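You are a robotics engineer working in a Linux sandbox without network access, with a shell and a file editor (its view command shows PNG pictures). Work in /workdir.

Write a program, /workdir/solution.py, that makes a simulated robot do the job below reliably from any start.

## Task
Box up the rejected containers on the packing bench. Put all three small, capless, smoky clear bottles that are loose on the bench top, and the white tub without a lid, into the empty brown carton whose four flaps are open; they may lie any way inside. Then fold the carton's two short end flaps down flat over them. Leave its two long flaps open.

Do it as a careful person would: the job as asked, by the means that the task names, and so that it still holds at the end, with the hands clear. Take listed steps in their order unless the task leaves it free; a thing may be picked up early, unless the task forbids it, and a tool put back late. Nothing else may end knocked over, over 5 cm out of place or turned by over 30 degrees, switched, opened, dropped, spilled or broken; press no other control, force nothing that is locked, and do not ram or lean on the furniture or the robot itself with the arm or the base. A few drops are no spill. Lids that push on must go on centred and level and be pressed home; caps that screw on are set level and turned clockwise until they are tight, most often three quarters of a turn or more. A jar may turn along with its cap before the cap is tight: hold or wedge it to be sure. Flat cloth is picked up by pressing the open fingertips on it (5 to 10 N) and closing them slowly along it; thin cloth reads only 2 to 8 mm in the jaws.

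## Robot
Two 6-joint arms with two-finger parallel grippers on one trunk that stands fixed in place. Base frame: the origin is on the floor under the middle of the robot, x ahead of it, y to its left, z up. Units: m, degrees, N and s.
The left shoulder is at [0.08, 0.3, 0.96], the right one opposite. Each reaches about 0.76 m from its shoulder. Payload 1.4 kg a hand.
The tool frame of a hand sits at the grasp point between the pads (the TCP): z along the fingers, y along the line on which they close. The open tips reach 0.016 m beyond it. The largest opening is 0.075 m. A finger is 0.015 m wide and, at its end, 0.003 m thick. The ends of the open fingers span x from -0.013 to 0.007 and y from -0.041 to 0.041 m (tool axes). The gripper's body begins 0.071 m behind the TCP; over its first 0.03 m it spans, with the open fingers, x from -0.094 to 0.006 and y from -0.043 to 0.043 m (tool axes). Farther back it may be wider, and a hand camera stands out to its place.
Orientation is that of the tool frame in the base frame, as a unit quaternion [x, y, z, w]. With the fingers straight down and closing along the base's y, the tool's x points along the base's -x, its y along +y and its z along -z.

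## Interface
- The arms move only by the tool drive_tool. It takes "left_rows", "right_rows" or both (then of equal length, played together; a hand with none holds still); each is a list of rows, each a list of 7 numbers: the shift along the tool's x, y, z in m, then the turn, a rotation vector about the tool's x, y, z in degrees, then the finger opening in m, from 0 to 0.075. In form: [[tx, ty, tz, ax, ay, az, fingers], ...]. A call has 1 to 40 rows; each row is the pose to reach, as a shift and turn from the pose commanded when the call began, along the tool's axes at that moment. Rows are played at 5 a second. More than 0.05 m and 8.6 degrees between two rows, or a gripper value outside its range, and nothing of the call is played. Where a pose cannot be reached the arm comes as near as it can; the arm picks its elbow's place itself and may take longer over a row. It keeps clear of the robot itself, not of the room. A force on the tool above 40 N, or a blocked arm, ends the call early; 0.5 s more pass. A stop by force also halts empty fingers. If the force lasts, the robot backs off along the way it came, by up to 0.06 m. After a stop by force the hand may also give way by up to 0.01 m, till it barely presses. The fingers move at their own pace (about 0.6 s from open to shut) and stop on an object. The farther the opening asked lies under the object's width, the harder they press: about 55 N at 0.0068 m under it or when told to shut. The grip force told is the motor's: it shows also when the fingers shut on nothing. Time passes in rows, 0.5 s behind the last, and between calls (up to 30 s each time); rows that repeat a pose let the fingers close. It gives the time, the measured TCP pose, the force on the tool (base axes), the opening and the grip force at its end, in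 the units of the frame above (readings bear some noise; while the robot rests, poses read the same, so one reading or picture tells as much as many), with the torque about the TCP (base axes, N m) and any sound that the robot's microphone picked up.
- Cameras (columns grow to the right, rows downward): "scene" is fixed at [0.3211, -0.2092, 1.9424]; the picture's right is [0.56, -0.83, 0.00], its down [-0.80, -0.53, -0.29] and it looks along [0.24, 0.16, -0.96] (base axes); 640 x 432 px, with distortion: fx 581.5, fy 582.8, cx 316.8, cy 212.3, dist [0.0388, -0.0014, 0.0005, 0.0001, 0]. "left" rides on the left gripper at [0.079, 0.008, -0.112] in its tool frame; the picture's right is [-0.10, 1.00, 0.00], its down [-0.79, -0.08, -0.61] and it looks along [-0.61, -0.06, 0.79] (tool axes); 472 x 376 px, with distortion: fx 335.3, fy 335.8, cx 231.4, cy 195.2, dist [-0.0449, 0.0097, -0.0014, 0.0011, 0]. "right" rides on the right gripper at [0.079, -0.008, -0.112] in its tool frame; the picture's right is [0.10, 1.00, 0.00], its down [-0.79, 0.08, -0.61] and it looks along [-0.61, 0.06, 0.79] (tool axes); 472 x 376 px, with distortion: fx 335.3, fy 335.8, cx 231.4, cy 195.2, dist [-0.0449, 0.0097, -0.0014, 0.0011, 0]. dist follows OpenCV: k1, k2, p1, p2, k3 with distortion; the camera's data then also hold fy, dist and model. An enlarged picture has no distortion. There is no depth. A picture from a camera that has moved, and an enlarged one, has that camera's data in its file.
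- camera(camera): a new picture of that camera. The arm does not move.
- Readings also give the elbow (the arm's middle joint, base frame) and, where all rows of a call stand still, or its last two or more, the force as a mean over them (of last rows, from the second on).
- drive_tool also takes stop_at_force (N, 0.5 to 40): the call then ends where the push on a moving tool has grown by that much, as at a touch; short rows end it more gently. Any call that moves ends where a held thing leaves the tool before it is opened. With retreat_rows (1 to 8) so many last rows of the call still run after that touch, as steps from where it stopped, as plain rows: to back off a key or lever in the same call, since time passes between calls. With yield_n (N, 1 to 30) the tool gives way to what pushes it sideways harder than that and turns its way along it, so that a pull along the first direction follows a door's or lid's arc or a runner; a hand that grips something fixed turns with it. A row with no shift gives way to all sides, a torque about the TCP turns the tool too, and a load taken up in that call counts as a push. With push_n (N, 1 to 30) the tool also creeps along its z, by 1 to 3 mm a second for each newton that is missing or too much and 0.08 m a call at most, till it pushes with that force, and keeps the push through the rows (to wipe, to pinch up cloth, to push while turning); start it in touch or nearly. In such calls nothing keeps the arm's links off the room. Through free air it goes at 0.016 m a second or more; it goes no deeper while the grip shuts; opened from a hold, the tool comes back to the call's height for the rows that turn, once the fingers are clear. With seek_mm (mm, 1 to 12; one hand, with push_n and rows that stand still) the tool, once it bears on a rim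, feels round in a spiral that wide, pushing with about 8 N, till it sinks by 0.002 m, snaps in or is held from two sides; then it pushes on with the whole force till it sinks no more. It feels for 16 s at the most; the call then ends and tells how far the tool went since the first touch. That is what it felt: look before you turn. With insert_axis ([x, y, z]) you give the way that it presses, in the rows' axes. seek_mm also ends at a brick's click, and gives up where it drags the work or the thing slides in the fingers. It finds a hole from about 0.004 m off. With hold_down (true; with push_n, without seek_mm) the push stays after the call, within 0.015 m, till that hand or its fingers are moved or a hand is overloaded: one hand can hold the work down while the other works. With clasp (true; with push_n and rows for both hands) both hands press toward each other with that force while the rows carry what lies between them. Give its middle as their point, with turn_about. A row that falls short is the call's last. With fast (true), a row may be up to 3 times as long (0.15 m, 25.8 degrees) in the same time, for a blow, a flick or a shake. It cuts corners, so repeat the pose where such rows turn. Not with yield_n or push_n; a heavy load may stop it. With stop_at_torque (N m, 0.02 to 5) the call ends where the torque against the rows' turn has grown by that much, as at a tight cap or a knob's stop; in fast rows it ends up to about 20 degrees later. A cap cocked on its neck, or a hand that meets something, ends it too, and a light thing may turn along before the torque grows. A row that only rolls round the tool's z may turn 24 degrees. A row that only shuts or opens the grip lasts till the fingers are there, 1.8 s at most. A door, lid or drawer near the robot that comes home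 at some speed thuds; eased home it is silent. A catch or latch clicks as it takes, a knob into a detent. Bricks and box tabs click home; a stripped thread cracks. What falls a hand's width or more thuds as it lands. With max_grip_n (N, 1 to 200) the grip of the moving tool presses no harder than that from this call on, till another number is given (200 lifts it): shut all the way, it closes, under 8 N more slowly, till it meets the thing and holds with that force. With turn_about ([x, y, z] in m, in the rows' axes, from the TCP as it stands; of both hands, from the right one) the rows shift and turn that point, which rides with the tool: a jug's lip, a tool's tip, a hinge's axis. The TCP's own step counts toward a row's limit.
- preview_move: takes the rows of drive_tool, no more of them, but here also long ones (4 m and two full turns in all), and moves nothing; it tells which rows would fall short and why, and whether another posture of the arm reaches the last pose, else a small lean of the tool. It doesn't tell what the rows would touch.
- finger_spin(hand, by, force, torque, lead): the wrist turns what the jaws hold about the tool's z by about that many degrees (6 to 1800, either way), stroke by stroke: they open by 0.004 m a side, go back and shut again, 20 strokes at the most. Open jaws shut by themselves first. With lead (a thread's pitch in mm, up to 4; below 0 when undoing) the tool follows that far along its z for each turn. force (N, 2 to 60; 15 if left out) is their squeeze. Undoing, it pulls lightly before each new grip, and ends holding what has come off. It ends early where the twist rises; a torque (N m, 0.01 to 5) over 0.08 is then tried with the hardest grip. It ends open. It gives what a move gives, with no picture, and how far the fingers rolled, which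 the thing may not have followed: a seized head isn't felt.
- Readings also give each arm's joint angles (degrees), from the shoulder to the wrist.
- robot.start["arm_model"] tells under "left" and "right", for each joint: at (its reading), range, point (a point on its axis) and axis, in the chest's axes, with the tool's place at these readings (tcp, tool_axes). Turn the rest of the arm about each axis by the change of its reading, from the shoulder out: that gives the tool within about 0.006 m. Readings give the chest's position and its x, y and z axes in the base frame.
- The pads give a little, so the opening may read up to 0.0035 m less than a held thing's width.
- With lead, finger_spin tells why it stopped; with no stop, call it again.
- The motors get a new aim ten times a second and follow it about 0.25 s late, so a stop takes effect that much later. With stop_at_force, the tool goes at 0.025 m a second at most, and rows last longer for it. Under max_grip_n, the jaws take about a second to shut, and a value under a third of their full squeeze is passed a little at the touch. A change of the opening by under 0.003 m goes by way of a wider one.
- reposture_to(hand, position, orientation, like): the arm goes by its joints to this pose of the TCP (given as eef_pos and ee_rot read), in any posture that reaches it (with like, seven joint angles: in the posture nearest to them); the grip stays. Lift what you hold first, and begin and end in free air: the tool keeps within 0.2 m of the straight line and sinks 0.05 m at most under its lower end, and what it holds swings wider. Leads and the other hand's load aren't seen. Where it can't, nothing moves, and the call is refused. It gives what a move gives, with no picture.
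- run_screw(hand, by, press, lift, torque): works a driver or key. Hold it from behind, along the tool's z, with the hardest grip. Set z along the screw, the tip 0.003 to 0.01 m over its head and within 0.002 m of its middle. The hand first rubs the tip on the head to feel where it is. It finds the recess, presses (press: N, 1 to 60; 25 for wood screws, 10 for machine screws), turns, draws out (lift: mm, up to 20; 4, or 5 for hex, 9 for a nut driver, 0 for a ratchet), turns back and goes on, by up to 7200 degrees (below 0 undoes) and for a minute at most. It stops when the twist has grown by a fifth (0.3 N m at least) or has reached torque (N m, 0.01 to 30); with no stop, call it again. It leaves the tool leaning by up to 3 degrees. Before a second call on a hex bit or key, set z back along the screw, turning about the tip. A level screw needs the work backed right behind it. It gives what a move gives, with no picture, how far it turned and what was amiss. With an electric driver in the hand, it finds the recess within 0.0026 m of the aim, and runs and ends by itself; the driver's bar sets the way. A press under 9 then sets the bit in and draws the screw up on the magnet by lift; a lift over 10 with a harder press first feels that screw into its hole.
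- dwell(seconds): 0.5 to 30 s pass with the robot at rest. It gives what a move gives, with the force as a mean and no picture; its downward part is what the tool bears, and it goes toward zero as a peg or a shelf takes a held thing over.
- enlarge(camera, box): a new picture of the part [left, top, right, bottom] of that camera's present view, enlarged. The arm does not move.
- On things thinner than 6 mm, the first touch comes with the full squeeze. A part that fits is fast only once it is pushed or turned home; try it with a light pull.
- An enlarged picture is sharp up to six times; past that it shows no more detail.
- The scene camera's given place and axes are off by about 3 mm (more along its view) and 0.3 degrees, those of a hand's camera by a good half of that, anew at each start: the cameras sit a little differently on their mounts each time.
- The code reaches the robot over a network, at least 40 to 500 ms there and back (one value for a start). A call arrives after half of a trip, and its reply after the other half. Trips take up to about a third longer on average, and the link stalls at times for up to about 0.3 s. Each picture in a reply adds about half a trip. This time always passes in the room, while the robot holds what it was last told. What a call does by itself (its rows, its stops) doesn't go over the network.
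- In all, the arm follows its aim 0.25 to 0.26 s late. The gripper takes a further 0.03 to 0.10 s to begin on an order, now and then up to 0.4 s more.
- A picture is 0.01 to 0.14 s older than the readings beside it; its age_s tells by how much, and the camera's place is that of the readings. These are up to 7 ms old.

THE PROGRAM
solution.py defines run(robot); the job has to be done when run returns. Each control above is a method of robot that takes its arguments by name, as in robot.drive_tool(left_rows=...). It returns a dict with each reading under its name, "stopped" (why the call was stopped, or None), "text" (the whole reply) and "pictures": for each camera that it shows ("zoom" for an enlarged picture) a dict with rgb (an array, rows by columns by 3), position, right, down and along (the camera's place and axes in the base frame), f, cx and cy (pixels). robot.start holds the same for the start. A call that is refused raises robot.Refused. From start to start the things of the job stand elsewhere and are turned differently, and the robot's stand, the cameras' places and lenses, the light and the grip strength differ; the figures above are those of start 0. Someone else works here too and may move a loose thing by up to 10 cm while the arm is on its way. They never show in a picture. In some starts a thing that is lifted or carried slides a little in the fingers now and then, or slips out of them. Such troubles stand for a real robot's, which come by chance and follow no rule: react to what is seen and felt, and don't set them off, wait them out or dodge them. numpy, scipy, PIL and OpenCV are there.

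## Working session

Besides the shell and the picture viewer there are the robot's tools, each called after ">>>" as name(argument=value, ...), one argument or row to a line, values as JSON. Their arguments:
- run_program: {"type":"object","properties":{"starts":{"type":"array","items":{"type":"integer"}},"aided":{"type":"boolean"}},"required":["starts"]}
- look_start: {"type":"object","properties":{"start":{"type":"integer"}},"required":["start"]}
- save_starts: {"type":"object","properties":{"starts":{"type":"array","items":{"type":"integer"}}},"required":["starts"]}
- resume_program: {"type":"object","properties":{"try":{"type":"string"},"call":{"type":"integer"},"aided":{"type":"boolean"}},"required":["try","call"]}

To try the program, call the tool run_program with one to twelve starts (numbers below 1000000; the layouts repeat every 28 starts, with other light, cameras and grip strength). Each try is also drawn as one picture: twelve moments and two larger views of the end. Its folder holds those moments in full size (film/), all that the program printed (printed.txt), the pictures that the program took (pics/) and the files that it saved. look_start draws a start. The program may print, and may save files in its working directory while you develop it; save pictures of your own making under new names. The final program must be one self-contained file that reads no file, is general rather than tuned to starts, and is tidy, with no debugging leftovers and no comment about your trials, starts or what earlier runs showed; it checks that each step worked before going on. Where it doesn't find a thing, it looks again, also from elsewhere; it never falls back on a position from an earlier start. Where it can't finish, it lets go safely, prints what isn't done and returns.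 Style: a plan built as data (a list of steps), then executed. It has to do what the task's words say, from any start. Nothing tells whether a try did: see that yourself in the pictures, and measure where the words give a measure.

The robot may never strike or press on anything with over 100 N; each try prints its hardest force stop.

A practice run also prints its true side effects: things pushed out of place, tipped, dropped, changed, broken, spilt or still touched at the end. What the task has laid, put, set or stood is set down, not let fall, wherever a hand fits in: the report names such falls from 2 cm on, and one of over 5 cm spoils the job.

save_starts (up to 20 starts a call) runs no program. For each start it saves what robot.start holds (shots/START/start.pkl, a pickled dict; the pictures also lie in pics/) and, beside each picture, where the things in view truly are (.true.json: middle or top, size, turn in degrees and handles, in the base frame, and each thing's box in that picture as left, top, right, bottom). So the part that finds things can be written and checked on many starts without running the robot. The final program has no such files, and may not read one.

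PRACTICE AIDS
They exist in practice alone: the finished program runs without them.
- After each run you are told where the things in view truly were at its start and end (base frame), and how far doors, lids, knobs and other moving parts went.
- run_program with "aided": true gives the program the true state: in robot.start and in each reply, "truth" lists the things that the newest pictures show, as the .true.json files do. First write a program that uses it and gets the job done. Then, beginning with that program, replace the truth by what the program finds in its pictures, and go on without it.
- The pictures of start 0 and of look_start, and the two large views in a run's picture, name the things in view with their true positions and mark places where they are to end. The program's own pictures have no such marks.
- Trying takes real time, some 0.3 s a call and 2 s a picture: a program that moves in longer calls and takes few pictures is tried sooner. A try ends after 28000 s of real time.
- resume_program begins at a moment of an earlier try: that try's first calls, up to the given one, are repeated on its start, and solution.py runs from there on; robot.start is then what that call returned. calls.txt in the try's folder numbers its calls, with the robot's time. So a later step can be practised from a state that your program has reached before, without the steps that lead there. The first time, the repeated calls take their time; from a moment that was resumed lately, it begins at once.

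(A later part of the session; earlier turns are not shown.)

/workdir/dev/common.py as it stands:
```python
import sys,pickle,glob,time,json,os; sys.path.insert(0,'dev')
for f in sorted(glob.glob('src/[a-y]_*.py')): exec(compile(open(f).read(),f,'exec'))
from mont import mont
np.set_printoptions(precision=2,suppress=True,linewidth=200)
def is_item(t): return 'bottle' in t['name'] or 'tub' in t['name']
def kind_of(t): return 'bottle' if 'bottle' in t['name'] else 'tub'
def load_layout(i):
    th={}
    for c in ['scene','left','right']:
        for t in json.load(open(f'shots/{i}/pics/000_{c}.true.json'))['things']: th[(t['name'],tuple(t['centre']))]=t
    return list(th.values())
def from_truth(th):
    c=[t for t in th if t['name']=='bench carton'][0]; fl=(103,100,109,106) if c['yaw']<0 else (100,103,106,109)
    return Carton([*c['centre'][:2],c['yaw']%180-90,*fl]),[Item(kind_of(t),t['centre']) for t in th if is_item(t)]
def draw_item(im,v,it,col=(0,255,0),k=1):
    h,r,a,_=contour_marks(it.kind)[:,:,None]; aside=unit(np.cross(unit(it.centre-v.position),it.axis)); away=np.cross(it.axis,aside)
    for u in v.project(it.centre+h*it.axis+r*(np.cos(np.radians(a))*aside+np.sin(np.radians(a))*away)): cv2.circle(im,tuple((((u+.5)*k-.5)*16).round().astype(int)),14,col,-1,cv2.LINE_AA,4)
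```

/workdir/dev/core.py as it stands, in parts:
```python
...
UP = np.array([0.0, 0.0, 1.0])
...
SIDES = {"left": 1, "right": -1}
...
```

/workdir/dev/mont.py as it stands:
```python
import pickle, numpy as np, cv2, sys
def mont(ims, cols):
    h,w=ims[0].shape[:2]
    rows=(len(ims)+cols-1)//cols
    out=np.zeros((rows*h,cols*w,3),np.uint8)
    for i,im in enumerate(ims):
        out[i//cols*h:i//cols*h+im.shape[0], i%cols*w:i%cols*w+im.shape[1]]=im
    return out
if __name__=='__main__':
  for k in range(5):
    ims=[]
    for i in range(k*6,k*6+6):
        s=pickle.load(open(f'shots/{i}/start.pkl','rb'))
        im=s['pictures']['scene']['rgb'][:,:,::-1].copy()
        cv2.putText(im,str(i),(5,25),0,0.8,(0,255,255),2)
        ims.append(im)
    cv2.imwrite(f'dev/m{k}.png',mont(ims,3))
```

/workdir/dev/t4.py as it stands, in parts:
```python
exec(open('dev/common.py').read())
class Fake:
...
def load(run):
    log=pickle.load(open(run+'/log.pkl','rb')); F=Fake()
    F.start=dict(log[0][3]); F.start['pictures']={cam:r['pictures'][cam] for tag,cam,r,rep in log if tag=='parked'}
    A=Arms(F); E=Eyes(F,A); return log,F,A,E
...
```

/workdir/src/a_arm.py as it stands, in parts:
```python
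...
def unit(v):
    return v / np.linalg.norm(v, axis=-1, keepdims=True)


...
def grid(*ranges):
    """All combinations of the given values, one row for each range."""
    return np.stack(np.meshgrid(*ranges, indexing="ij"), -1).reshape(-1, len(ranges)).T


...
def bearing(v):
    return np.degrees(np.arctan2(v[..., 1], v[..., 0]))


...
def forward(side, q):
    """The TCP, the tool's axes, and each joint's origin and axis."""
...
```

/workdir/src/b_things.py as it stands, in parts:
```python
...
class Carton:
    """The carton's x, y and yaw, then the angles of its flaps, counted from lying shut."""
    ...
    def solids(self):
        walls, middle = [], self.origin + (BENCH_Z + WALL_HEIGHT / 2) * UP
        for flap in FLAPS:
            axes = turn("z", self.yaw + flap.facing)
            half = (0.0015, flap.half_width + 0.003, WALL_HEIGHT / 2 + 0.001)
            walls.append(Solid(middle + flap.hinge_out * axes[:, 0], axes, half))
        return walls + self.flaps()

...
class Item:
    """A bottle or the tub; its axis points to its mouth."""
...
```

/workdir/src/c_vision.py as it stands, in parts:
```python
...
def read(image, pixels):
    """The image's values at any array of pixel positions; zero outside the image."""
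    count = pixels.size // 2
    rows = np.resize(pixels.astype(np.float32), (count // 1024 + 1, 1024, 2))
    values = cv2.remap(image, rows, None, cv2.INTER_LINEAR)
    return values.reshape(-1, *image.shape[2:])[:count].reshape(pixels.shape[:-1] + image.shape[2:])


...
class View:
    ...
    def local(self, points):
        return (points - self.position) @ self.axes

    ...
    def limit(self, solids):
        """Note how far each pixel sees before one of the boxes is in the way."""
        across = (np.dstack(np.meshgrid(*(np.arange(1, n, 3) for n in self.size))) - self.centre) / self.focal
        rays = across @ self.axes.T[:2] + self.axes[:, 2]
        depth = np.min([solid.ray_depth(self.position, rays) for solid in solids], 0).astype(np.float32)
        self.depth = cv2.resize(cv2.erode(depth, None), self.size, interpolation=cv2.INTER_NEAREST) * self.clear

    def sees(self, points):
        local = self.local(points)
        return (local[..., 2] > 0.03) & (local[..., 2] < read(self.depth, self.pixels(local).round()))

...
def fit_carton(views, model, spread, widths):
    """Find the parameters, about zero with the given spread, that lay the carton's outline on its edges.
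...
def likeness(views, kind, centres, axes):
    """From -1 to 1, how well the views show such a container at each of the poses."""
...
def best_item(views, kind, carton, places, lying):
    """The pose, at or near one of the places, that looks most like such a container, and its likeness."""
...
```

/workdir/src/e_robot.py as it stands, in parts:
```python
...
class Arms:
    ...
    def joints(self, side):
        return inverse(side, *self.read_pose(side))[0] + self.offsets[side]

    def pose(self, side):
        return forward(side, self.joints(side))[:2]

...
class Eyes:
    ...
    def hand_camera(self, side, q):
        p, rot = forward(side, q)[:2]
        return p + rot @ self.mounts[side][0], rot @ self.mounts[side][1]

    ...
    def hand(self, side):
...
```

```bash
cd /workdir; cat dev/e3.py | head -60; python3 -c "
import pickle; d=pickle.load(open('dev/errs.pkl','rb')); print(type(d),len(d)); print(d[0] if isinstance(d,list) else list(d.items())[0])"; cat dev/e2.py | head -50
```

```text
import sys,pickle; sys.path.insert(0,'dev')
for f in('core','world','dbg'): exec(open(f'dev/{f}.py').read())
from mont import mont
ims=[]
tags=sys.argv[1].split(',')
for run in sys.argv[2:]:
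  for tag,cam,r,rep in pickle.load(open(run+'/log.pkl','rb')):
    if cam in SIDES and tag in tags:
        pic=r['pictures'][cam]; im=pic['rgb'][:,:,::-1].copy()
        for t in r['truth']:
            if 'bottle' in t['name'] or 'tub' in t['name']:
                a=np.radians(np.arange(0,360,20)); 
                for z in(-1,1):
                    C=np.array(t['centre'])+np.c_[np.cos(a)*t['size'][1]/2,np.sin(a)*t['size'][1]/2,0*a+z*t['size'][2]/2]
                    if ((C-pic['position'])@pic['along']>0.05).all(): cv2.polylines(im,[(project(pic,C)).astype(np.int32)],True,(0,255,0),1)
        im=im[::-1,::-1].copy(); cv2.putText(im,run[-7:]+cam+tag,(5,20),0,0.6,(0,255,255),1)
        ims.append(im)
cv2.imwrite('dev/v.png',mont(ims[:16],4))
<class 'list'> 120
('runs/006_start0', 'left', array([-0.23954414,  0.08233643,  1.20507315,  1.21507461, -0.3660511 ,
        0.20587269]), array([ 0.02572953,  0.05505465, -0.00130319, -0.00445164,  0.00383019,
       -0.00845937]), array([[  722114.00751712,   333983.02925209,   147669.50800631,
         -369885.3439091 ,  1283905.77577585, -1658679.20805549],
       [  333983.02925209,   460996.30347778,  -350156.86285348,
        -1264663.5215383 ,   119643.89242009, -1176774.16542486],
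       [  147669.50800631,  -350156.86285348,  1256071.09717982,
         2489347.11866311,  2078143.53072424,   178781.86567724],
       [ -369885.3439091 , -1264663.5215383 ,  2489347.11866311,
         6160426.42228054,  2504838.30656508,  2104080.67022728],
       [ 1283905.77577585,   119643.89242009,  2078143.53072424,
         2504838.30656508,  6348395.1078541 , -2045364.81821578],
       [-1658679.20805549, -1176774.16542486,   178781.86567724,
         2104080.67022728, -2045364.81821578,  4704684.28364606]]), array([0.05 , 0.05 , 0.05 , 0.015, 0.015, 0.015]), np.float64(0.7498919119850549), {'stopped': None, 'text': "t: 7.7\nleft_eef_pos: [0.4247, 0.1583, 1.0814]\nleft_ee_rot: [0.262, 0.898, -0.178, 0.306]\nleft_contact_force: [-3.7, 0.6, -4.9]\nleft_moment: [0.08, -0.02, -0.02]\nleft_opening: 0.0\nleft_finger_force: 42.2\nleft_joint angles: [13.7, 4.7, 0.0, 82.8, 55.9, 69.0, -11.8]\nleft_elbow: [0.1, 0.29, 1.223]\nright_eef_pos: [0.2706, -0.4006, 0.999]\nright_ee_rot: [0.085, 0.973, -0.019, 0.213]\nright_contact_force: [0.4, 0.3, -1.1]\nright_moment: [-0.07, -0.04, -0.07]\nright_opening: 0.0749\nright_finger_force: 0.1\nright_joint angles: [-27.7, -21.1, 0.0, 118.1, 59.4, 82.8, -16.1]\nright_elbow: [-0.007, -0.2648, 1.2059]\nleft joints allow a turn about the tool's z of: [110.0, -130.0]\nchest position: [0.0, -0.0002, 0.96]\nchest axes: [[1.0, 0.0, 0.0], [0.0, 1.0, 0.0], [0.0, 0.0, 1.0]]", 't': 7.7, 'left_eef_pos': [0.4247, 0.1583, 1.0814], 'left_ee_rot': [0.262, 0.898, -0.178, 0.306], 'left_contact_force': [-3.7, 0.6, -4.9], 'left_moment': [0.08, -0.02, -0.02], 'left_opening': 0.0, 'left_finger_force': 42.2, 'left_joint angles': [13.7, 4.7, 0.0, 82.8, 55.9, 69.0, -11.8], 'left_elbow': [0.1, 0.29, 1.223], 'right_eef_pos': [0.2706, -0.4006, 0.999], 'right_ee_rot':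 [0.085, 0.973, -0.019, 0.213], 'right_contact_force': [0.4, 0.3, -1.1], 'right_moment': [-0.07, -0.04, -0.07], 'right_opening': 0.0749, 'right_finger_force': 0.1, 'right_joint angles': [-27.7, -21.1, 0.0, 118.1, 59.4, 82.8, -16.1], 'right_elbow': [-0.007, -0.2648, 1.2059], "left joints allow a turn about the tool's z of": [110.0, -130.0], 'chest position': [0.0, -0.0002, 0.96], 'chest axes': [[1.0, 0.0, 0.0], [0.0, 1.0, 0.0], [0.0, 0.0, 1.0]], 'truth': [{'name': 'retained sample bottle', 'centre': [0.713, -0.3, 0.862], 'size': [0.047, 0.045, 0.085], 'yaw': 84.0, 'tilt': 0, 'foot_top_z': [0.82, 0.905]}, {'name': 'bench carton', 'centre': [0.591, -0.083, 0.871], 'size': [0.31, 0.21, 0.103], 'yaw': -86.0, 'tilt': 0, 'foot_top_z': [0.82, 0.922]}, {'name': 'retained sample bottle', 'centre': [0.62, 0.137, 0.862], 'size': [0.047, 0.045, 0.085], 'yaw': 33.0, 'tilt': 0, 'foot_top_z': [0.82, 0.905]}, {'name': 'cracked bottle', 'centre': [0.528, -0.4, 0.862], 'size': [0.047, 0.045, 0.085], 'yaw': 168.0, 'tilt': 0, 'foot_top_z': [0.82, 0.905]}, {'name': 'small tub', 'centre': [0.61, 0.448, 0.869], 'size': [0.062, 0.062, 0.097], 'yaw': 75.0, 'tilt': 0, 'foot_top_z': [0.82, 0.917]}, {'name': 'bench carton first short flap', 'centre': [0.601, -0.244, 0.968], 'handles': [[0.602, -0.252, 1.011]], 'moves': 'turns', 'axis': [1.0, 0.06, 0.0], 'pivot': [0.601, -0.236, 0.92], 'now': 100.0, 'shut_open': [0.0, 115.0]}, {'name': 'bench carton second short flap', 'centre': [0.581, 0.081, 0.968], 'handles': [[0.58, 0.091, 1.01]], 'moves': 'turns', 'axis': [-1.0, -0.06, 0.0], 'pivot': [0.581, 0.07, 0.92], 'now': 103.0, 'shut_open': [0.0, 115.0]}, {'name': 'bench carton second long flap', 'centre': [0.472, -0.091, 0.972], 'handles': [[0.457, -0.091, 1.014]], 'moves': 'turns', 'axis': [0.06, -1.0,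 0.0], 'pivot': [0.488, -0.089, 0.925], 'now': 109.0, 'shut_open': [0.0, 115.0]}, {'name': 'bench carton first long flap', 'centre': [0.708, -0.076, 0.973], 'handles': [[0.72, -0.075, 1.016]], 'moves': 'turns', 'axis': [-0.06, 1.0, 0.0], 'pivot': [0.694, -0.077, 0.925], 'now': 106.0, 'shut_open': [0.0, 115.0]}], 'pictures': {}})
import sys,pickle,json; sys.path.insert(0,'dev')
exec(open('dev/core.py').read()); exec(open('dev/dbg.py').read())
from mont import mont
ims=[]
res=0.003
X,Y=np.meshgrid(np.arange(0.95,0.38,-res),np.arange(0.7,-0.72,-res),indexing='ij')
for i in range(28):
    s=pickle.load(open(f'shots/{i}/start.pkl','rb')); pic=s['pictures']['scene']
    uv=project(pic,np.stack([X,Y,0*X+0.82],-1)).astype(np.float32)
    im=cv2.remap(pic['rgb'][:,:,::-1].copy(),uv[...,0],uv[...,1],cv2.INTER_LINEAR)
    for x in(0.45,0.5,0.8): 
        r=int((0.95-x)/res); im[r,::6]=(0,0,255)
    cv2.putText(im,str(i),(5,25),0,0.8,(0,255,255),2)
    dr=[t['centre'][0] for c in ['scene','left','right'] for t in json.load(open(f'shots/{i}/pics/000_{c}.true.json'))['things'] if t['name']=='tool drawer']
    print(i,dr[:1],end='; ')
    ims.append(im)
cv2.imwrite('dev/v.png',mont(ims,4))
```

```bash
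cd /workdir; cat > dev/t5.py <<'EOF'
exec(open('dev/t4.py').read().split("if __name__")[0])
def true_carton(th):
    c=[t for t in th if t['name']=='bench carton'][0]; fl={}; piv={}
    for t in th:
        if t['name'].startswith('bench carton') and 'flap' in t['name']:
            d=np.array(t['pivot'])-c['centre']; k=(0 if d[1]>0 else 1) if 'short' in t['name'] else (2 if d[0]<0 else 3); fl[k]=t['now']; piv[k]=np.array(t['pivot'])
    yaw=bearing(piv[0]-piv[1])-90 if 0 in piv and 1 in piv else c['yaw']%180-90
    return Carton([*c['centre'][:2],yaw,*[fl.get(k,[101,101,107,107][k]) for k in range(4)]])
def calib(E,A,C,looks,spread):
    def model(p):
        corners=Carton(C.state+p[:7]).corners(); off=dict(zip(SIDES,p[7:].reshape(2,6)))
        return [(corners-c)@a for c,a in [E.hand_camera(s,q+off[s]) for s,q,v in looks]]
    ch,sup=fit_carton([v for s,q,v in looks],model,np.r_[spread,OFFSET_SPREAD,OFFSET_SPREAD],(25,16,10,6,4,2.5,1.5,1.2))
    A.offsets=dict(zip(SIDES,ch[7:].reshape(2,6))); return Carton(C.state+ch[:7]),sup
if __name__=='__main__':
  ims=[]
  for run in sys.argv[1:]:
    log,F,A,E=load(run); Ct=true_carton(log[0][2]['truth']); looks=[]
    for tag,cam,r,rep in log:
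        if tag=='view': F.r=r; A.reply=rep; looks.append((cam,A.joints(cam),E.hand(cam)))
    C2,sup=calib(E,A,Ct,looks,[1e-4,1e-4,.1,.3,.3,.3,.3])
    print(run[-2:],'%.3f'%sup.mean(),np.degrees(A.offsets['left']),np.degrees(A.offsets['right']))
    for tag,cam,r,rep in log:
        if tag in('pre','high'):
            F.r=r; A.reply=rep; v=E.hand(cam); p,R=A.pose(cam); v.limit(C2.solids())
            its=[Item(kind_of(t),t['centre']) for t in r['truth'] if is_item(t)]; it=min(its,key=lambda i:np.linalg.norm(i.centre-p-0.08*R[:,2]))
            got,sc=best_item([v],it.kind,C2,it.centre[:2]+grid(*[0.004*np.arange(-5,6)]*2).T,False)
            print('   ',tag,cam[0],it.kind[0],'%.2f'%sc,(got.centre-it.centre)[:2]*1e3,end='')
            if tag=='pre':
                im=np.exp(np.dstack([v.colour[...,2]-v.colour[...,1],v.colour[...,2],v.colour[...,2]+v.colour[...,0]])).clip(0,255).astype(np.uint8).copy(); im[v.clear==0]//=2
                draw_item(im,v,it); draw_item(im,v,got,(255,0,255)); ims.append(im[::-1,::-1])
    print()
  cv2.imwrite('dev/v.png',mont(ims[:12],4))
EOF
OMP_NUM_THREADS=1 python3 dev/t5.py runs/006_*
```

```text
t0 0.595 [ 1.05  1.13 -0.53  2.99 -0.47  1.64] [-1.17 -0.95  1.11  0.05  1.47  0.73]
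    high l b 0.55 [-2. 13.]    pre l b 0.61 [-4.  5.]    high l t 0.50 [-7. 16.]    pre l t 0.50 [-13.  14.]    high r b 0.49 [22. 28.]    pre r b 0.39 [18. 26.]    high r b 0.62 [ 2. -3.]    pre r b 0.63 [ 1. -2.]
t1 0.568 [ 0.25 -0.25 -0.23  0.65 -0.2  -0.37] [-0.04 -0.59 -0.34  0.64 -0.47  0.26]
    high l b 0.55 [9. 1.]    pre l b 0.54 [10.  0.]    high l t 0.40 [8. 6.]    pre l t 0.31 [13.  7.]    high r b 0.58 [16. -2.]    pre r b 0.43 [10. -2.]    high r b 0.59 [14. -5.]    pre r b 0.57 [22. -5.]
13 0.615 [ 0.68 -0.13  0.    1.21 -0.76 -0.35] [-0.46 -0.43  0.19  0.72  0.87 -0.72]
    high l b 0.50 [8. 6.]    pre l b 0.49 [25.  5.]    high l t 0.44 [  5. -10.]    pre l t 0.46 [  4. -11.]    high r b 0.51 [ 3. -3.]    pre r b 0.59 [ 3. -1.]    high r b 0.57 [ 7. -1.]    pre r b 0.66 [ 8. -4.]
17 0.587 [-0.57 -0.37 -0.06  0.44  1.55 -1.26] [-0.09 -0.05  0.1   0.48 -0.84  0.88]
    high l b 0.48 [3. 2.]    pre l b 0.51 [4. 2.]    pre l t 0.63 [ 2. -5.]    pre r b 0.39 [ -5. -16.]    high r b 0.61 [4. 5.]    pre r b 0.60 [1. 4.]
t3 0.592 [-0.62 -0.86  0.06 -0.58  1.38 -2.08] [ 0.26 -0.25  0.3  -0.54 -0.73  1.69]
    high l b 0.49 [9. 1.]    pre l b 0.56 [12.  1.]    high l t 0.31 [12.  0.]    pre l t 0.29 [18.  0.]    high r b 0.59 [2. 0.]    pre r b 0.57 [3. 4.]    high r b 0.59 [ 1. -1.]    pre r b 0.60 [-1.  1.]
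t8 0.541 [ 1.45 -0.49  0.78  0.09 -2.32  3.68] [-0.75 -0.17  0.98  0.55  0.65 -1.47]
    high l b 0.53 [-2.  5.]    pre l b 0.56 [-4.  3.]    high l t 0.48 [-3.  5.]    pre l t 0.51 [-3.  6.]    high r b 0.62 [-2. -8.]    pre r b 0.64 [-2. -8.]
```

View /workdir/dev/v.png

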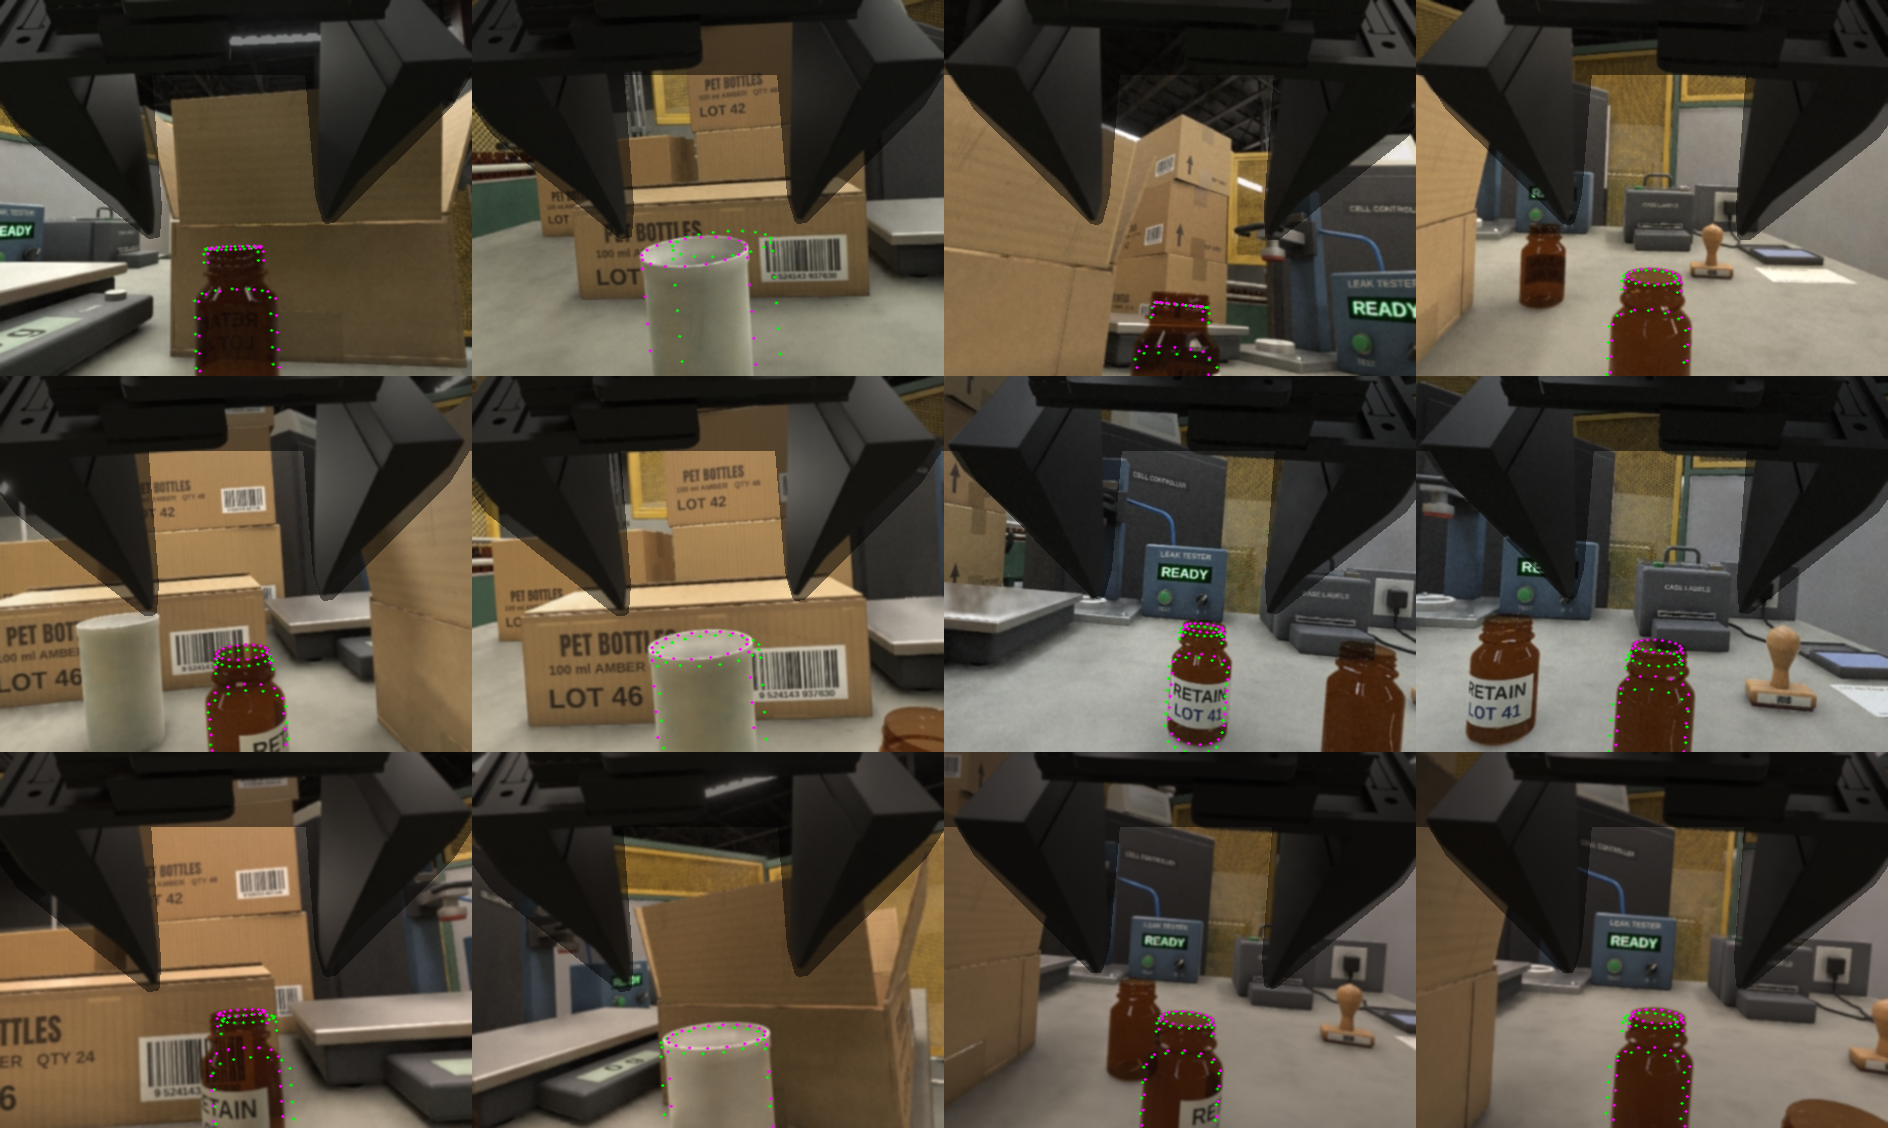

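```bash
cd /workdir; python3 - <<'EOF'
import pickle
log=pickle.load(open('runs/006_start0/log.pkl','rb'))
for tag,cam,r,rep in log:
    if tag=='pre': print(r['truth'][:2]); print(r['pictures'][cam].keys()); break
EOF
grep -l errs.pkl dev/*.py; cat dev/v3.py | head -70; cat dev/v4.py | head -60
```

```text
[{'name': 'retained sample bottle', 'centre': [0.713, -0.3, 0.862], 'size': [0.047, 0.045, 0.085], 'yaw': 84.0, 'tilt': 0, 'foot_top_z': [0.82, 0.905]}, {'name': 'bench carton', 'centre': [0.591, -0.083, 0.871], 'size': [0.31, 0.21, 0.103], 'yaw': -86.0, 'tilt': 0, 'foot_top_z': [0.82, 0.922]}]
dict_keys(['position', 'right', 'down', 'along', 'f', 'cx', 'cy', 'fy', 'dist', 'model', 'age_s', 'rgb'])
dev/v3.py
dev/v4.py
exec(open("dev/v2.py").read().split("\nif __name__")[0])
D=np.array([155,105,99.5,102.3,99.5,153.7,153.5,103.2,100,105,1.2])/1e3
V=load_views(); out=[]
for run,cam,v,like,C,rep in V:
    P=pieces(C,D)
    if cam in SIDES: p,R=hand_pose(rep,cam)
    else: p,R=C.origin+0.92*UP,np.eye(3)
    # world-frame error of the hand: true = Rot(t[:3]) about TCP + shift
    def model(t):
        E=Rotation.from_rotvec(t[:3]).as_matrix(); return [[v.local((l-p-t[3:])@E+p) for l in P]]
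    sp=np.array([0.05]*3+[0.015]*3) if cam in SIDES else np.array([0.005]*3+[0.008,0.008,0.004])
    t,q=fit_outline([(v,like)],model,sp,widths=(25,16,10,6,4,2.5,1.5,1.2))
    if cam in SIDES: out.append((run,cam,inverse(cam,p,R)[0],t,fit_outline.info,sp,q,rep))
    else: print(run,'scene',np.degrees(t[:3]),t[3:]*1e3,q)
pickle.dump(out,open('dev/errs.pkl','wb'))
for o in out[:20]:
    sd=np.sqrt(np.diag(np.linalg.inv(o[4]+np.diag(1/o[5]**2))))
    print(o[0][-2:],o[1][0],np.degrees(o[2]).round().astype(int),np.degrees(o[3][:3]).round(1),(o[3][3:]*1e3).round(),(sd[3:]*1e3).round(1),round(o[6],2))
import pickle
exec(open('dev/core.py').read())
np.set_printoptions(precision=2,suppress=True,linewidth=200)
out=pickle.load(open('dev/errs.pkl','rb')); keys=sorted({o[:2] for o in out})
def design(o,mode):
    run,s,q=o[:3]; p,R,og,ax=forward(s,q); k=keys.index(o[:2])
    J=np.vstack([ax.T,np.cross(ax,p-og).T])
    pts=np.array([(og[1]+og[2])/2,(og[2]+og[3])/2,(og[3]+og[4])/2,(og[4]+p)/2-0.02*R[:,0]]); m=np.array([1.0,0.8,0.4,0.9]); after=[2,3,4,6]
    tau=np.array([sum(mm*9.8*np.cross(pt-og[j],-UP)@ax[j] for pt,mm,a in zip(pts,m,after) if a>j) for j in range(6)])
    M=np.block([[R,np.zeros((3,3))],[np.cross(R.T,-R@[0.079,0,-0.112]).T,R]])
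    aim=np.sign(o[8]) if len(o)>8 else np.zeros(6)
    per=[J]; sd=[np.radians(2)]*6; glob=[np.zeros((6,0))]; gsd=[]
    if 'm' in mode: per.append(M); sd+=[np.radians(0.2)]*3+[0.002]*3
    if 'g' in mode: glob.append(J*tau); gsd+=[0.02]*6
    if 'G' in mode: per.append(J*tau); sd+=[0.001,0.001,0.002,0.004,0.005,0.005]
    if 'b' in mode: glob.append(J*np.tanh(tau/0.1)); gsd+=[0.02]*6
    if 'd' in mode: glob.append(J*aim); gsd+=[0.02]*6
    per=np.hstack(per); n=per.shape[1]; A=np.zeros((6,n*len(keys))); A[:,k*n:(k+1)*n]=per
    return np.hstack([A]+glob),np.r_[np.tile(sd,len(keys)),gsd],n
for i,o in enumerate(out):
    prev=out[i-1][2] if i and out[i-1][:2]==o[:2] else o[2]
    out[i]=o+(o[2]-prev,)
for mode in('','m','mg','mb','md','mgb','mgG','mgbd'):
    H=0;b=0;R=[]
    for o in out:
        A,sd,n=design(o,mode); Cv=np.linalg.inv(o[4]+np.diag(1/o[5]**2))+np.diag(np.array([0.004]*3+[0.001]*3)**2); W=np.linalg.inv(Cv); R.append((A,W,o[3]))
    w=np.ones(len(R))
    for it in range(5):
        x=np.linalg.solve(sum(k*A.T@W@A for (A,W,t),k in zip(R,w))+np.diag(1/sd**2),sum(k*A.T@W@t for (A,W,t),k in zip(R,w)))
        res=np.array([t-A@x for A,W,t in R]); chi=np.array([r@W@r for r,(A,W,t) in zip(res,R)]); w=1/(1+chi/20)
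    print(mode.ljust(5),'chi med %.1f'%np.median(chi),'rot',np.degrees(1.48*np.median(np.abs(res[:,:3]),0)),'pos',1.48e3*np.median(np.abs(res[:,3:]),0),'glob',np.degrees(x[n*len(keys):]))
    if mode in('m',): print(np.degrees(x[:n*len(keys)].reshape(-1,n)[:,:6]))
```

```bash
cd /workdir; cat > dev/t6.py <<'EOF'
exec(open('dev/t5.py').read().split("if __name__=='__main__':\n  ims")[0])
obs=[]
for run in sorted(glob.glob('runs/006_*')):
    log,F,A,E=load(run); Ct=true_carton(log[0][2]['truth']); looks=[]
    for tag,cam,r,rep in log:
        if tag=='view': F.r=r; A.reply=rep; looks.append((cam,A.joints(cam),E.hand(cam)))
    C2,sup=calib(E,A,Ct,looks,[1e-4,1e-4,.1,.3,.3,.3,.3]); prev={}
    for n,(tag,cam,r,rep) in enumerate(log):
        if cam not in SIDES: continue
        F.r=r; A.reply=rep; v=E.hand(cam); v.limit(C2.solids()); q=A.joints(cam)-A.offsets[cam]; got=[]
        for t in r['truth']:
            if not is_item(t): continue
            it=Item(kind_of(t),t['centre']); d=np.linalg.norm(it.centre-v.position)
            if not v.sees((it.centre+0.025*UP)[None])[0]: continue
            ray=unit(it.centre-v.position); a=unit(np.cross(ray,UP)); b=np.cross(a,ray); c=it.centre
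            for step,m in((0.002,14),(0.0004,5)):
                i,j=grid(*[step*np.arange(-m,m+1)]*2); cs=c+i[:,None]*a+j[:,None]*b; sc=likeness([v],it.kind,cs,np.tile(UP,(len(cs),1))); c=cs[sc.argmax()]
            if sc.max()>0.42: got.append((it.centre,v.local(c),sc.max(),(c-it.centre)@np.c_[a,b],d,it.kind))
        obs.append(dict(run=run,side=cam,tag=tag,q=q,prev=prev.get(cam,q),items=got,mount=E.mounts[cam],off=A.offsets[cam])); prev[cam]=q
        if tag!='view' and got: print(run[-2:],cam[0],tag,np.degrees(q).round().astype(int),[(g[5][0],round(g[4],2),(g[3]*1e3).round().astype(int).tolist()) for g in got])
pickle.dump(obs,open('dev/obs.pkl','wb'))
EOF
OMP_NUM_THREADS=1 python3 dev/t6.py | sed 's/np.float64//g'
```

```text
t0 l parked [ 28 -21 104  74  -7  16] [('b', (0.58), [-4, -4])]
t0 r parked [-28 -21 104  73   7 -16] [('b', (0.43), [2, -1])]
t0 l high [  4  56  20  87 -58  69] [('b', (0.25), [-2, -2])]
t0 l pre [  2  55  32  72 -58  65] [('b', (0.22), [1, 1])]
t0 l high [15 13 85 31 -1  0] [('t', (0.26), [-17, -2])]
t0 l pre [15 19 85 24 -1  0] [('t', (0.22), [-16, -3])]
t0 r pre [-17  54  44  32  62 -37] [('b', (0.21), [-1, 7])]
t0 r high [-14  -6 108  27   3  -2] [('b', (0.43), [2, 2]), ('b', (0.26), [2, 1])]
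t0 r pre [-13   1 109  17   3  -2] [('b', (0.4), [2, 3]), ('b', (0.22), [2, 1])]
t1 l parked [ 27 -21 104  73  -7  16] [('t', (0.56), [-2, -4])]
t1 r parked [-27 -21 104  73   7 -16] [('b', (0.59), [2, -2])]
t1 l high [ 0  5 96 27  0  0] [('b', (0.26), [-1, 4])]
t1 l pre [ 0 13 96 19  0  0] [('b', (0.22), [0, 3]), ('t', (0.3), [2, 3])]
t1 l high [ 8 23 72 33  2 -1] [('t', (0.26), [-5, 3])]
t1 r high [-1 24 74 31  2 -1] [('b', (0.26), [3, 7]), ('b', (0.3), [1, 7])]
t1 r pre [-1 29 74 26  1 -1] [('b', (0.28), [2, 5]), ('b', (0.27), [1, 6])]
t1 r high [-12  33  59  35   1  -1] [('b', (0.32), [4, 5]), ('b', (0.26), [3, 7])]
t1 r pre [-12  39  57  32   1  -1] [('b', (0.29), [4, 6]), ('b', (0.22), [2, 6])]
13 l high [ 2 37 60 23  3 -2] [('b', (0.25), [-6, 3])]
13 l pre [ 2 44 56 20  2 -2] [('b', (0.22), [-6, 5])]
13 l high [ 13  38  49  65 -50  54] [('t', (0.25), [1, 3])]
13 l pre [ 10  38  53  55 -49  51] [('t', (0.22), [2, 2])]
13 r high [-3  9 91 28  3 -2] [('b', (0.26), [3, 2]), ('b', (0.36), [4, 1])]
13 r pre [-3 16 91 21  3 -2] [('b', (0.22), [1, 2]), ('b', (0.33), [1, 3])]
13 r high [ 5 34 58 37 -8  6] [('b', (0.26), [1, 2])]
13 r pre [ 5 40 56 33 -8  6] [('b', (0.22), [4, 3])]
17 l parked [ 27 -21 104  73  -7  16] [('b', (0.53), [0, -3])]
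17 r parked [-28 -21 104  73   8 -16] [('b', (0.46), [-1, -2])]
17 l high [ 4 15 83 29  1 -1] [('b', (0.26), [-2, 2])]
17 l pre [ 4 22 84 22  1 -1] [('b', (0.22), [-2, 2])]
17 l pre [ 12  47  39  88 -59  83] [('t', (0.21), [-1, 0])]
17 r pre [-10  69  12  71  69 -61] [('b', (0.2), [1, 4])]
17 r high [-14  24  71  70  55 -71] [('b', (0.34), [2, 3]), ('b', (0.25), [2, 2])]
17 r pre [-11  24  78  58  54 -66] [('b', (0.31), [0, 3]), ('b', (0.22), [0, 2])]
t3 l parked [ 27 -21 105  73  -7  15] [('b', (0.42), [1, 2])]
t3 r parked [-27 -21 104  73   7 -15] [('b', (0.52), [1, -2]), ('b', (0.41), [1, 0])]
t3 l high [ 13  -9 110  27  -3   2] [('b', (0.26), [1, 4])]
t3 l pre [ 12  -2 112  17  -2   2] [('b', (0.22), [2, 4])]
t3 l pre [  2  30  68  32  18 -14] [('t', (0.22), [4, 5])]
t3 r high [ -2  19  81  43  44 -41] [('b', (0.25), [2, 1])]
t3 r pre [  0  22  84  33  43 -38] [('b', (0.21), [0, 1])]
t3 r high [-14 -10 111  27  -1   0] [('b', (0.25), [1, 1])]
t3 r pre [-14  -3 113  17  -1   0] [('b', (0.22), [-1, 0])]
t8 l parked [ 27 -21 104  73  -7  16] [('b', (0.46), [-1, -3])]
t8 r parked [-28 -21 104  73   7 -16] [('b', (0.57), [6, -3])]
t8 l high [  9   5  97  42 -45  43] [('b', (0.26), [-1, -1])]
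t8 l pre [  6   9 100  30 -44  39] [('b', (0.22), [2, 0])]
t8 l high [ 13  -2 102  29   1   0] [('t', (0.26), [-6, -1])]
t8 l pre [ 14   4 103  20   1   0] [('t', (0.22), [-6, -1])]
t8 r high [-5 25 71 33  0  0] [('b', (0.24), [5, -2]), ('b', (0.26), [8, 0])]
t8 r pre [-5 31 70 27  0  0] [('b', (0.21), [5, -2]), ('b', (0.22), [8, 0])]
```

```bash
cd /workdir; cat > dev/t7.py <<'EOF'
exec(open('dev/common.py').read())
out=pickle.load(open('dev/errs.pkl','rb')); obs=pickle.load(open('dev/obs.pkl','rb')); keys=sorted({o[:2] for o in out})
def gravity(s,q,cx=-0.03,cz=-0.12):
    p,R,og,ax=forward(s,q)
    pts=np.array([(og[1]+og[2])/2,(og[2]+og[3])/2,(og[3]+og[4])/2,p+R@[cx,0,cz]]); m=np.array([1.0,0.8,0.4,0.9]); after=[2,3,4,6]
    return np.array([sum(mm*9.8*np.cross(pt-og[j],-UP)@ax[j] for pt,mm,a in zip(pts,m,after) if a>j) for j in range(6)])
def design(run,s,q,prev,mode,t0):
    p,R,og,ax=forward(s,q); k=keys.index((run,s)); J=np.vstack([ax.T,np.cross(ax,p-og).T]); tau=gravity(s,q)
    M=np.block([[R,np.zeros((3,3))],[np.cross(R.T,-R@[0.079,0,-0.112]).T,R]]); aim=np.tanh((q-prev)/0.01)
    per=[J]; sd=list(OFFSET_SPREAD); glob=[np.zeros((6,0))]; gsd=[]
    if 'm' in mode: per.append(M); sd+=[np.radians(0.2)]*3+[0.002]*3
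    if 'g' in mode: glob.append(J*tau); gsd+=[0.02]*6
    if 'G' in mode: per.append(J*tau); sd+=[0.001,0.001,0.002,0.004,0.02,0.02]
    if 'b' in mode: glob.append(J*np.tanh(tau/t0)); gsd+=[0.02]*6
    if 'B' in mode: per.append(J*np.tanh(tau/t0)); sd+=[0.01]*6
    if 'd' in mode: glob.append(J*aim); gsd+=[0.02]*6
    if 'D' in mode: per.append(J*aim); sd+=[0.01]*6
    if 'S' in mode: per.append(J*(q-np.radians([0,25,70,40,0,0]))); sd+=[0.02]*6
    if 'E' in mode: per+=[J*np.sin(q),J*np.cos(q)]; sd+=[0.015]*12
    if 'F' in mode: per+=[J*np.sin(2*q),J*np.cos(2*q)]; sd+=[0.008]*12
    if 'P' in mode: per.append(np.eye(6)); sd+=[0.005]*3+[0.002]*3
    per=np.hstack(per); n=per.shape[1]; A=np.zeros((6,n*len(keys))); A[:,k*n:(k+1)*n]=per
    return np.hstack([A]+glob),np.r_[np.tile(sd,len(keys)),gsd],n
def fit(mode,t0=0.1,show=False):
    R=[]; views=[o for o in obs if o['tag']=='view']
    for o,ob in zip(out,views):
        assert o[:2]==(ob['run'],ob['side']); A,sd,n=design(o[0],o[1],o[2],ob['prev'],mode,t0)
        R.append((A,np.linalg.inv(np.linalg.inv(o[4]+np.diag(1/o[5]**2))+np.diag(np.array([0.004]*3+[0.001]*3)**2)),o[3],'c',ob))
    for o in obs:
        s=o['side']; A,sd,n=design(o['run'],s,o['q'],o['prev'],mode,t0); p,Rt=forward(s,o['q'])[:2]; c=p+Rt@o['mount'][0]; ax=Rt@o['mount'][1]
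        for centre,loc,sc,_,d,kind in o['items']:
            ray=unit(centre-c); a=unit(np.cross(ray,UP)); b=np.cross(a,ray); seen=c+ax@unit(loc)*np.linalg.norm(centre-c); P=np.array([a,b])
            B=P@np.c_[np.cross(np.eye(3),centre-p).T,np.eye(3)]
            R.append((B@A,np.eye(2)/(0.0007**2+(0.003*d)**2),P@(centre-seen),'i',o))
    w=np.ones(len(R))
    for it in range(5):
        H=sum(k*A.T@W@A for (A,W,t,*_),k in zip(R,w))+np.diag(1/sd**2); x=np.linalg.solve(H,sum(k*A.T@W@t for (A,W,t,*_),k in zip(R,w)))
        res=[t-A@x for A,W,t,*_ in R]; chi=np.array([r@W@r for r,(A,W,*_) in zip(res,R)]); w=1/(1+chi/30)
    ev=(30*np.log(1+chi/30)).sum()+(x**2/sd**2).sum()+np.linalg.slogdet(H*np.outer(sd,sd))[1]
    ri=np.array([r for r,k in zip(res,R) if k[3]=='i' and k[4]['tag'] in('pre','high')])
    print(mode.ljust(6),t0,'evidence %.0f'%ev,'item rms',1e3*np.sqrt((ri**2).mean(0)),'max',1e3*np.abs(ri).max(0),'glob',np.degrees(x[n*len(keys):]))
    if show: print(np.degrees(x[:n*len(keys)].reshape(-1,n)))
if __name__=='__main__':
  for mode in('','m','mg','mb','md','mD','mgG','mbB','mS','mE','mP','mgbBG','mgS','mgE','mgEF','mgbB','mgbBS'): fit(mode)
EOF
OMP_NUM_THREADS=1 python3 dev/t7.py
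```

```text
       0.1 evidence 2119 item rms [3.25 1.61] max [13.92  4.84] glob []
m      0.1 evidence 1747 item rms [2.6  0.75] max [12.06  2.43] glob []
mg     0.1 evidence 1723 item rms [2.68 0.78] max [12.46  3.35] glob [0.   0.03 0.04 0.42 0.16 0.75]
mb     0.1 evidence 1755 item rms [2.64 0.75] max [12.28  2.54] glob [ 0.    0.19  0.    0.46 -0.04  0.4 ]
md     0.1 evidence 1671 item rms [2.2  0.74] max [10.48  2.6 ] glob [-0.14 -0.01  0.   -0.03 -0.02 -0.06]
mD     0.1 evidence 1863 item rms [1.76 0.62] max [9.02 2.15] glob []
mgG    0.1 evidence 1727 item rms [2.64 0.77] max [12.28  3.08] glob [0.   0.03 0.04 0.39 0.25 0.92]
mbB    0.1 evidence 1781 item rms [2.69 0.75] max [12.55  2.45] glob [ 0.    0.18  0.01  0.5  -0.03  0.46]
mS     0.1 evidence 1697 item rms [1.13 0.64] max [3.89 1.68] glob []
mE     0.1 evidence 1703 item rms [1.08 0.64] max [3.7  2.01] glob []
mP     0.1 evidence 1545 item rms [1.14 0.77] max [3.79 2.99] glob []
mgbBG  0.1 evidence 1753 item rms [2.69 0.77] max [12.64  2.98] glob [ 0.    0.03  0.16  0.21 -0.03  0.05  0.   -0.16 -0.81  0.33  0.08  0.51]
mgS    0.1 evidence 1699 item rms [1.11 0.64] max [3.94 1.98] glob [ 0.    0.05 -0.    0.51  0.1   0.41]
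mgE    0.1 evidence 1705 item rms [1.07 0.64] max [3.7  2.18] glob [ 0.    0.05 -0.03  0.51  0.39  0.4 ]
mgEF   0.1 evidence 1788 item rms [1.03 0.62] max [3.61 2.24] glob [ 0.    0.05 -0.01  0.56  0.47  0.32]
mgbB   0.1 evidence 1755 item rms [2.75 0.79] max [12.81  3.34] glob [ 0.    0.03  0.16  0.27 -0.07  0.05  0.   -0.14 -0.8   0.24  0.07  0.45]
mgbBS  0.1 evidence 1725 item rms [1.09 0.63] max [3.96 2.26] glob [ 0.    0.06  0.11  0.41 -0.11  0.02  0.   -0.24 -0.68  0.21  0.09  0.24]
```

```bash
cd /workdir; python3 - <<'EOF'
s=open('dev/t7.py').read()
s=s.replace("    per=np.hstack(per);","""    rot=lambda a,o:np.r_[a,np.cross(a,p-o)][:,None]; sh=lambda a:np.r_[0,0,0,a][:,None]
    if 'Q' in mode: per+=[rot(a,og[0]) for a in np.eye(3)[:2]]; sd+=[0.007]*2
    if 'X' in mode: per+=[sh(a) for a in np.eye(3)]; sd+=[0.004]*3
    if 'Y' in mode: per+=[rot(a,p) for a in np.eye(3)]; sd+=[0.007]*3
    if 'L' in mode: per+=[sh(unit(og[j+1]-og[j])) for j in(1,2,3)]; sd+=[0.003]*3
    if 'A' in mode: per+=[sh(ax[1])]; sd+=[0.005]
    if 'T' in mode: per+=[rot(unit(og[j+1]-og[j]),og[j]) for j in(0,1,2,3)]; sd+=[0.007]*4
    if 'U' in mode: per+=[rot(np.cross(ax[1],unit(og[j+1]-og[j])),og[j]) for j in(1,2,3)]; sd+=[0.007]*3
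    if 'l' in mode: glob+=[sh(unit(og[j+1]-og[j])) for j in(0,1,2,3)]+[sh(a) for a in np.eye(3)]; gsd+=[0.003]*7
    per=np.hstack(per);""")
s=s.split("if __name__")[0]+"""if __name__=='__main__':
  for mode in sys.argv[1:]: fit(mode.strip('!'),show='!' in mode)
"""
open('dev/t7.py','w').write(s)
EOF
OMP_NUM_THREADS=1 python3 dev/t7.py mQ mX mY mL mA mT mU ml mQX mXY mTU mTUA mQXd mTUd mQXTUL
```

```text
mQ     0.1 evidence 1724 item rms [2.33 0.75] max [10.47  2.61] glob []
mX     0.1 evidence 1570 item rms [1.14 0.79] max [4.21 3.28] glob []
mY     0.1 evidence 1698 item rms [2.36 0.73] max [10.54  2.62] glob []
mL     0.1 evidence 1720 item rms [2.39 0.78] max [11.12  3.1 ] glob []
mA     0.1 evidence 1769 item rms [2.63 0.75] max [12.16  2.39] glob []
mT     0.1 evidence 1735 item rms [1.98 0.79] max [8.57 2.66] glob []
mU     0.1 evidence 1740 item rms [1.98 0.76] max [8.5  2.28] glob []
ml     0.1 evidence 1678 item rms [2.13 0.77] max [9.43 3.3 ] glob [-0.18  0.    0.06 -0.11  0.21  0.01 -0.07]
mQX    0.1 evidence 1557 item rms [1.13 0.8 ] max [4.12 3.28] glob []
mXY    0.1 evidence 1520 item rms [1.05 0.75] max [3.66 3.03] glob []
mTU    0.1 evidence 1729 item rms [1.52 0.76] max [5.68 2.84] glob []
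mTUA   0.1 evidence 1741 item rms [1.53 0.76] max [5.61 3.01] glob []
mQXd   0.1 evidence 1490 item rms [0.78 0.73] max [2.45 2.58] glob [-0.13  0.    0.   -0.04 -0.03 -0.03]
mTUd   0.1 evidence 1671 item rms [1.16 0.71] max [4.24 2.04] glob [-0.13 -0.01 -0.   -0.04 -0.02 -0.07]
mQXTUL 0.1 evidence 1598 item rms [0.95 0.63] max [2.81 2.74] glob []
```

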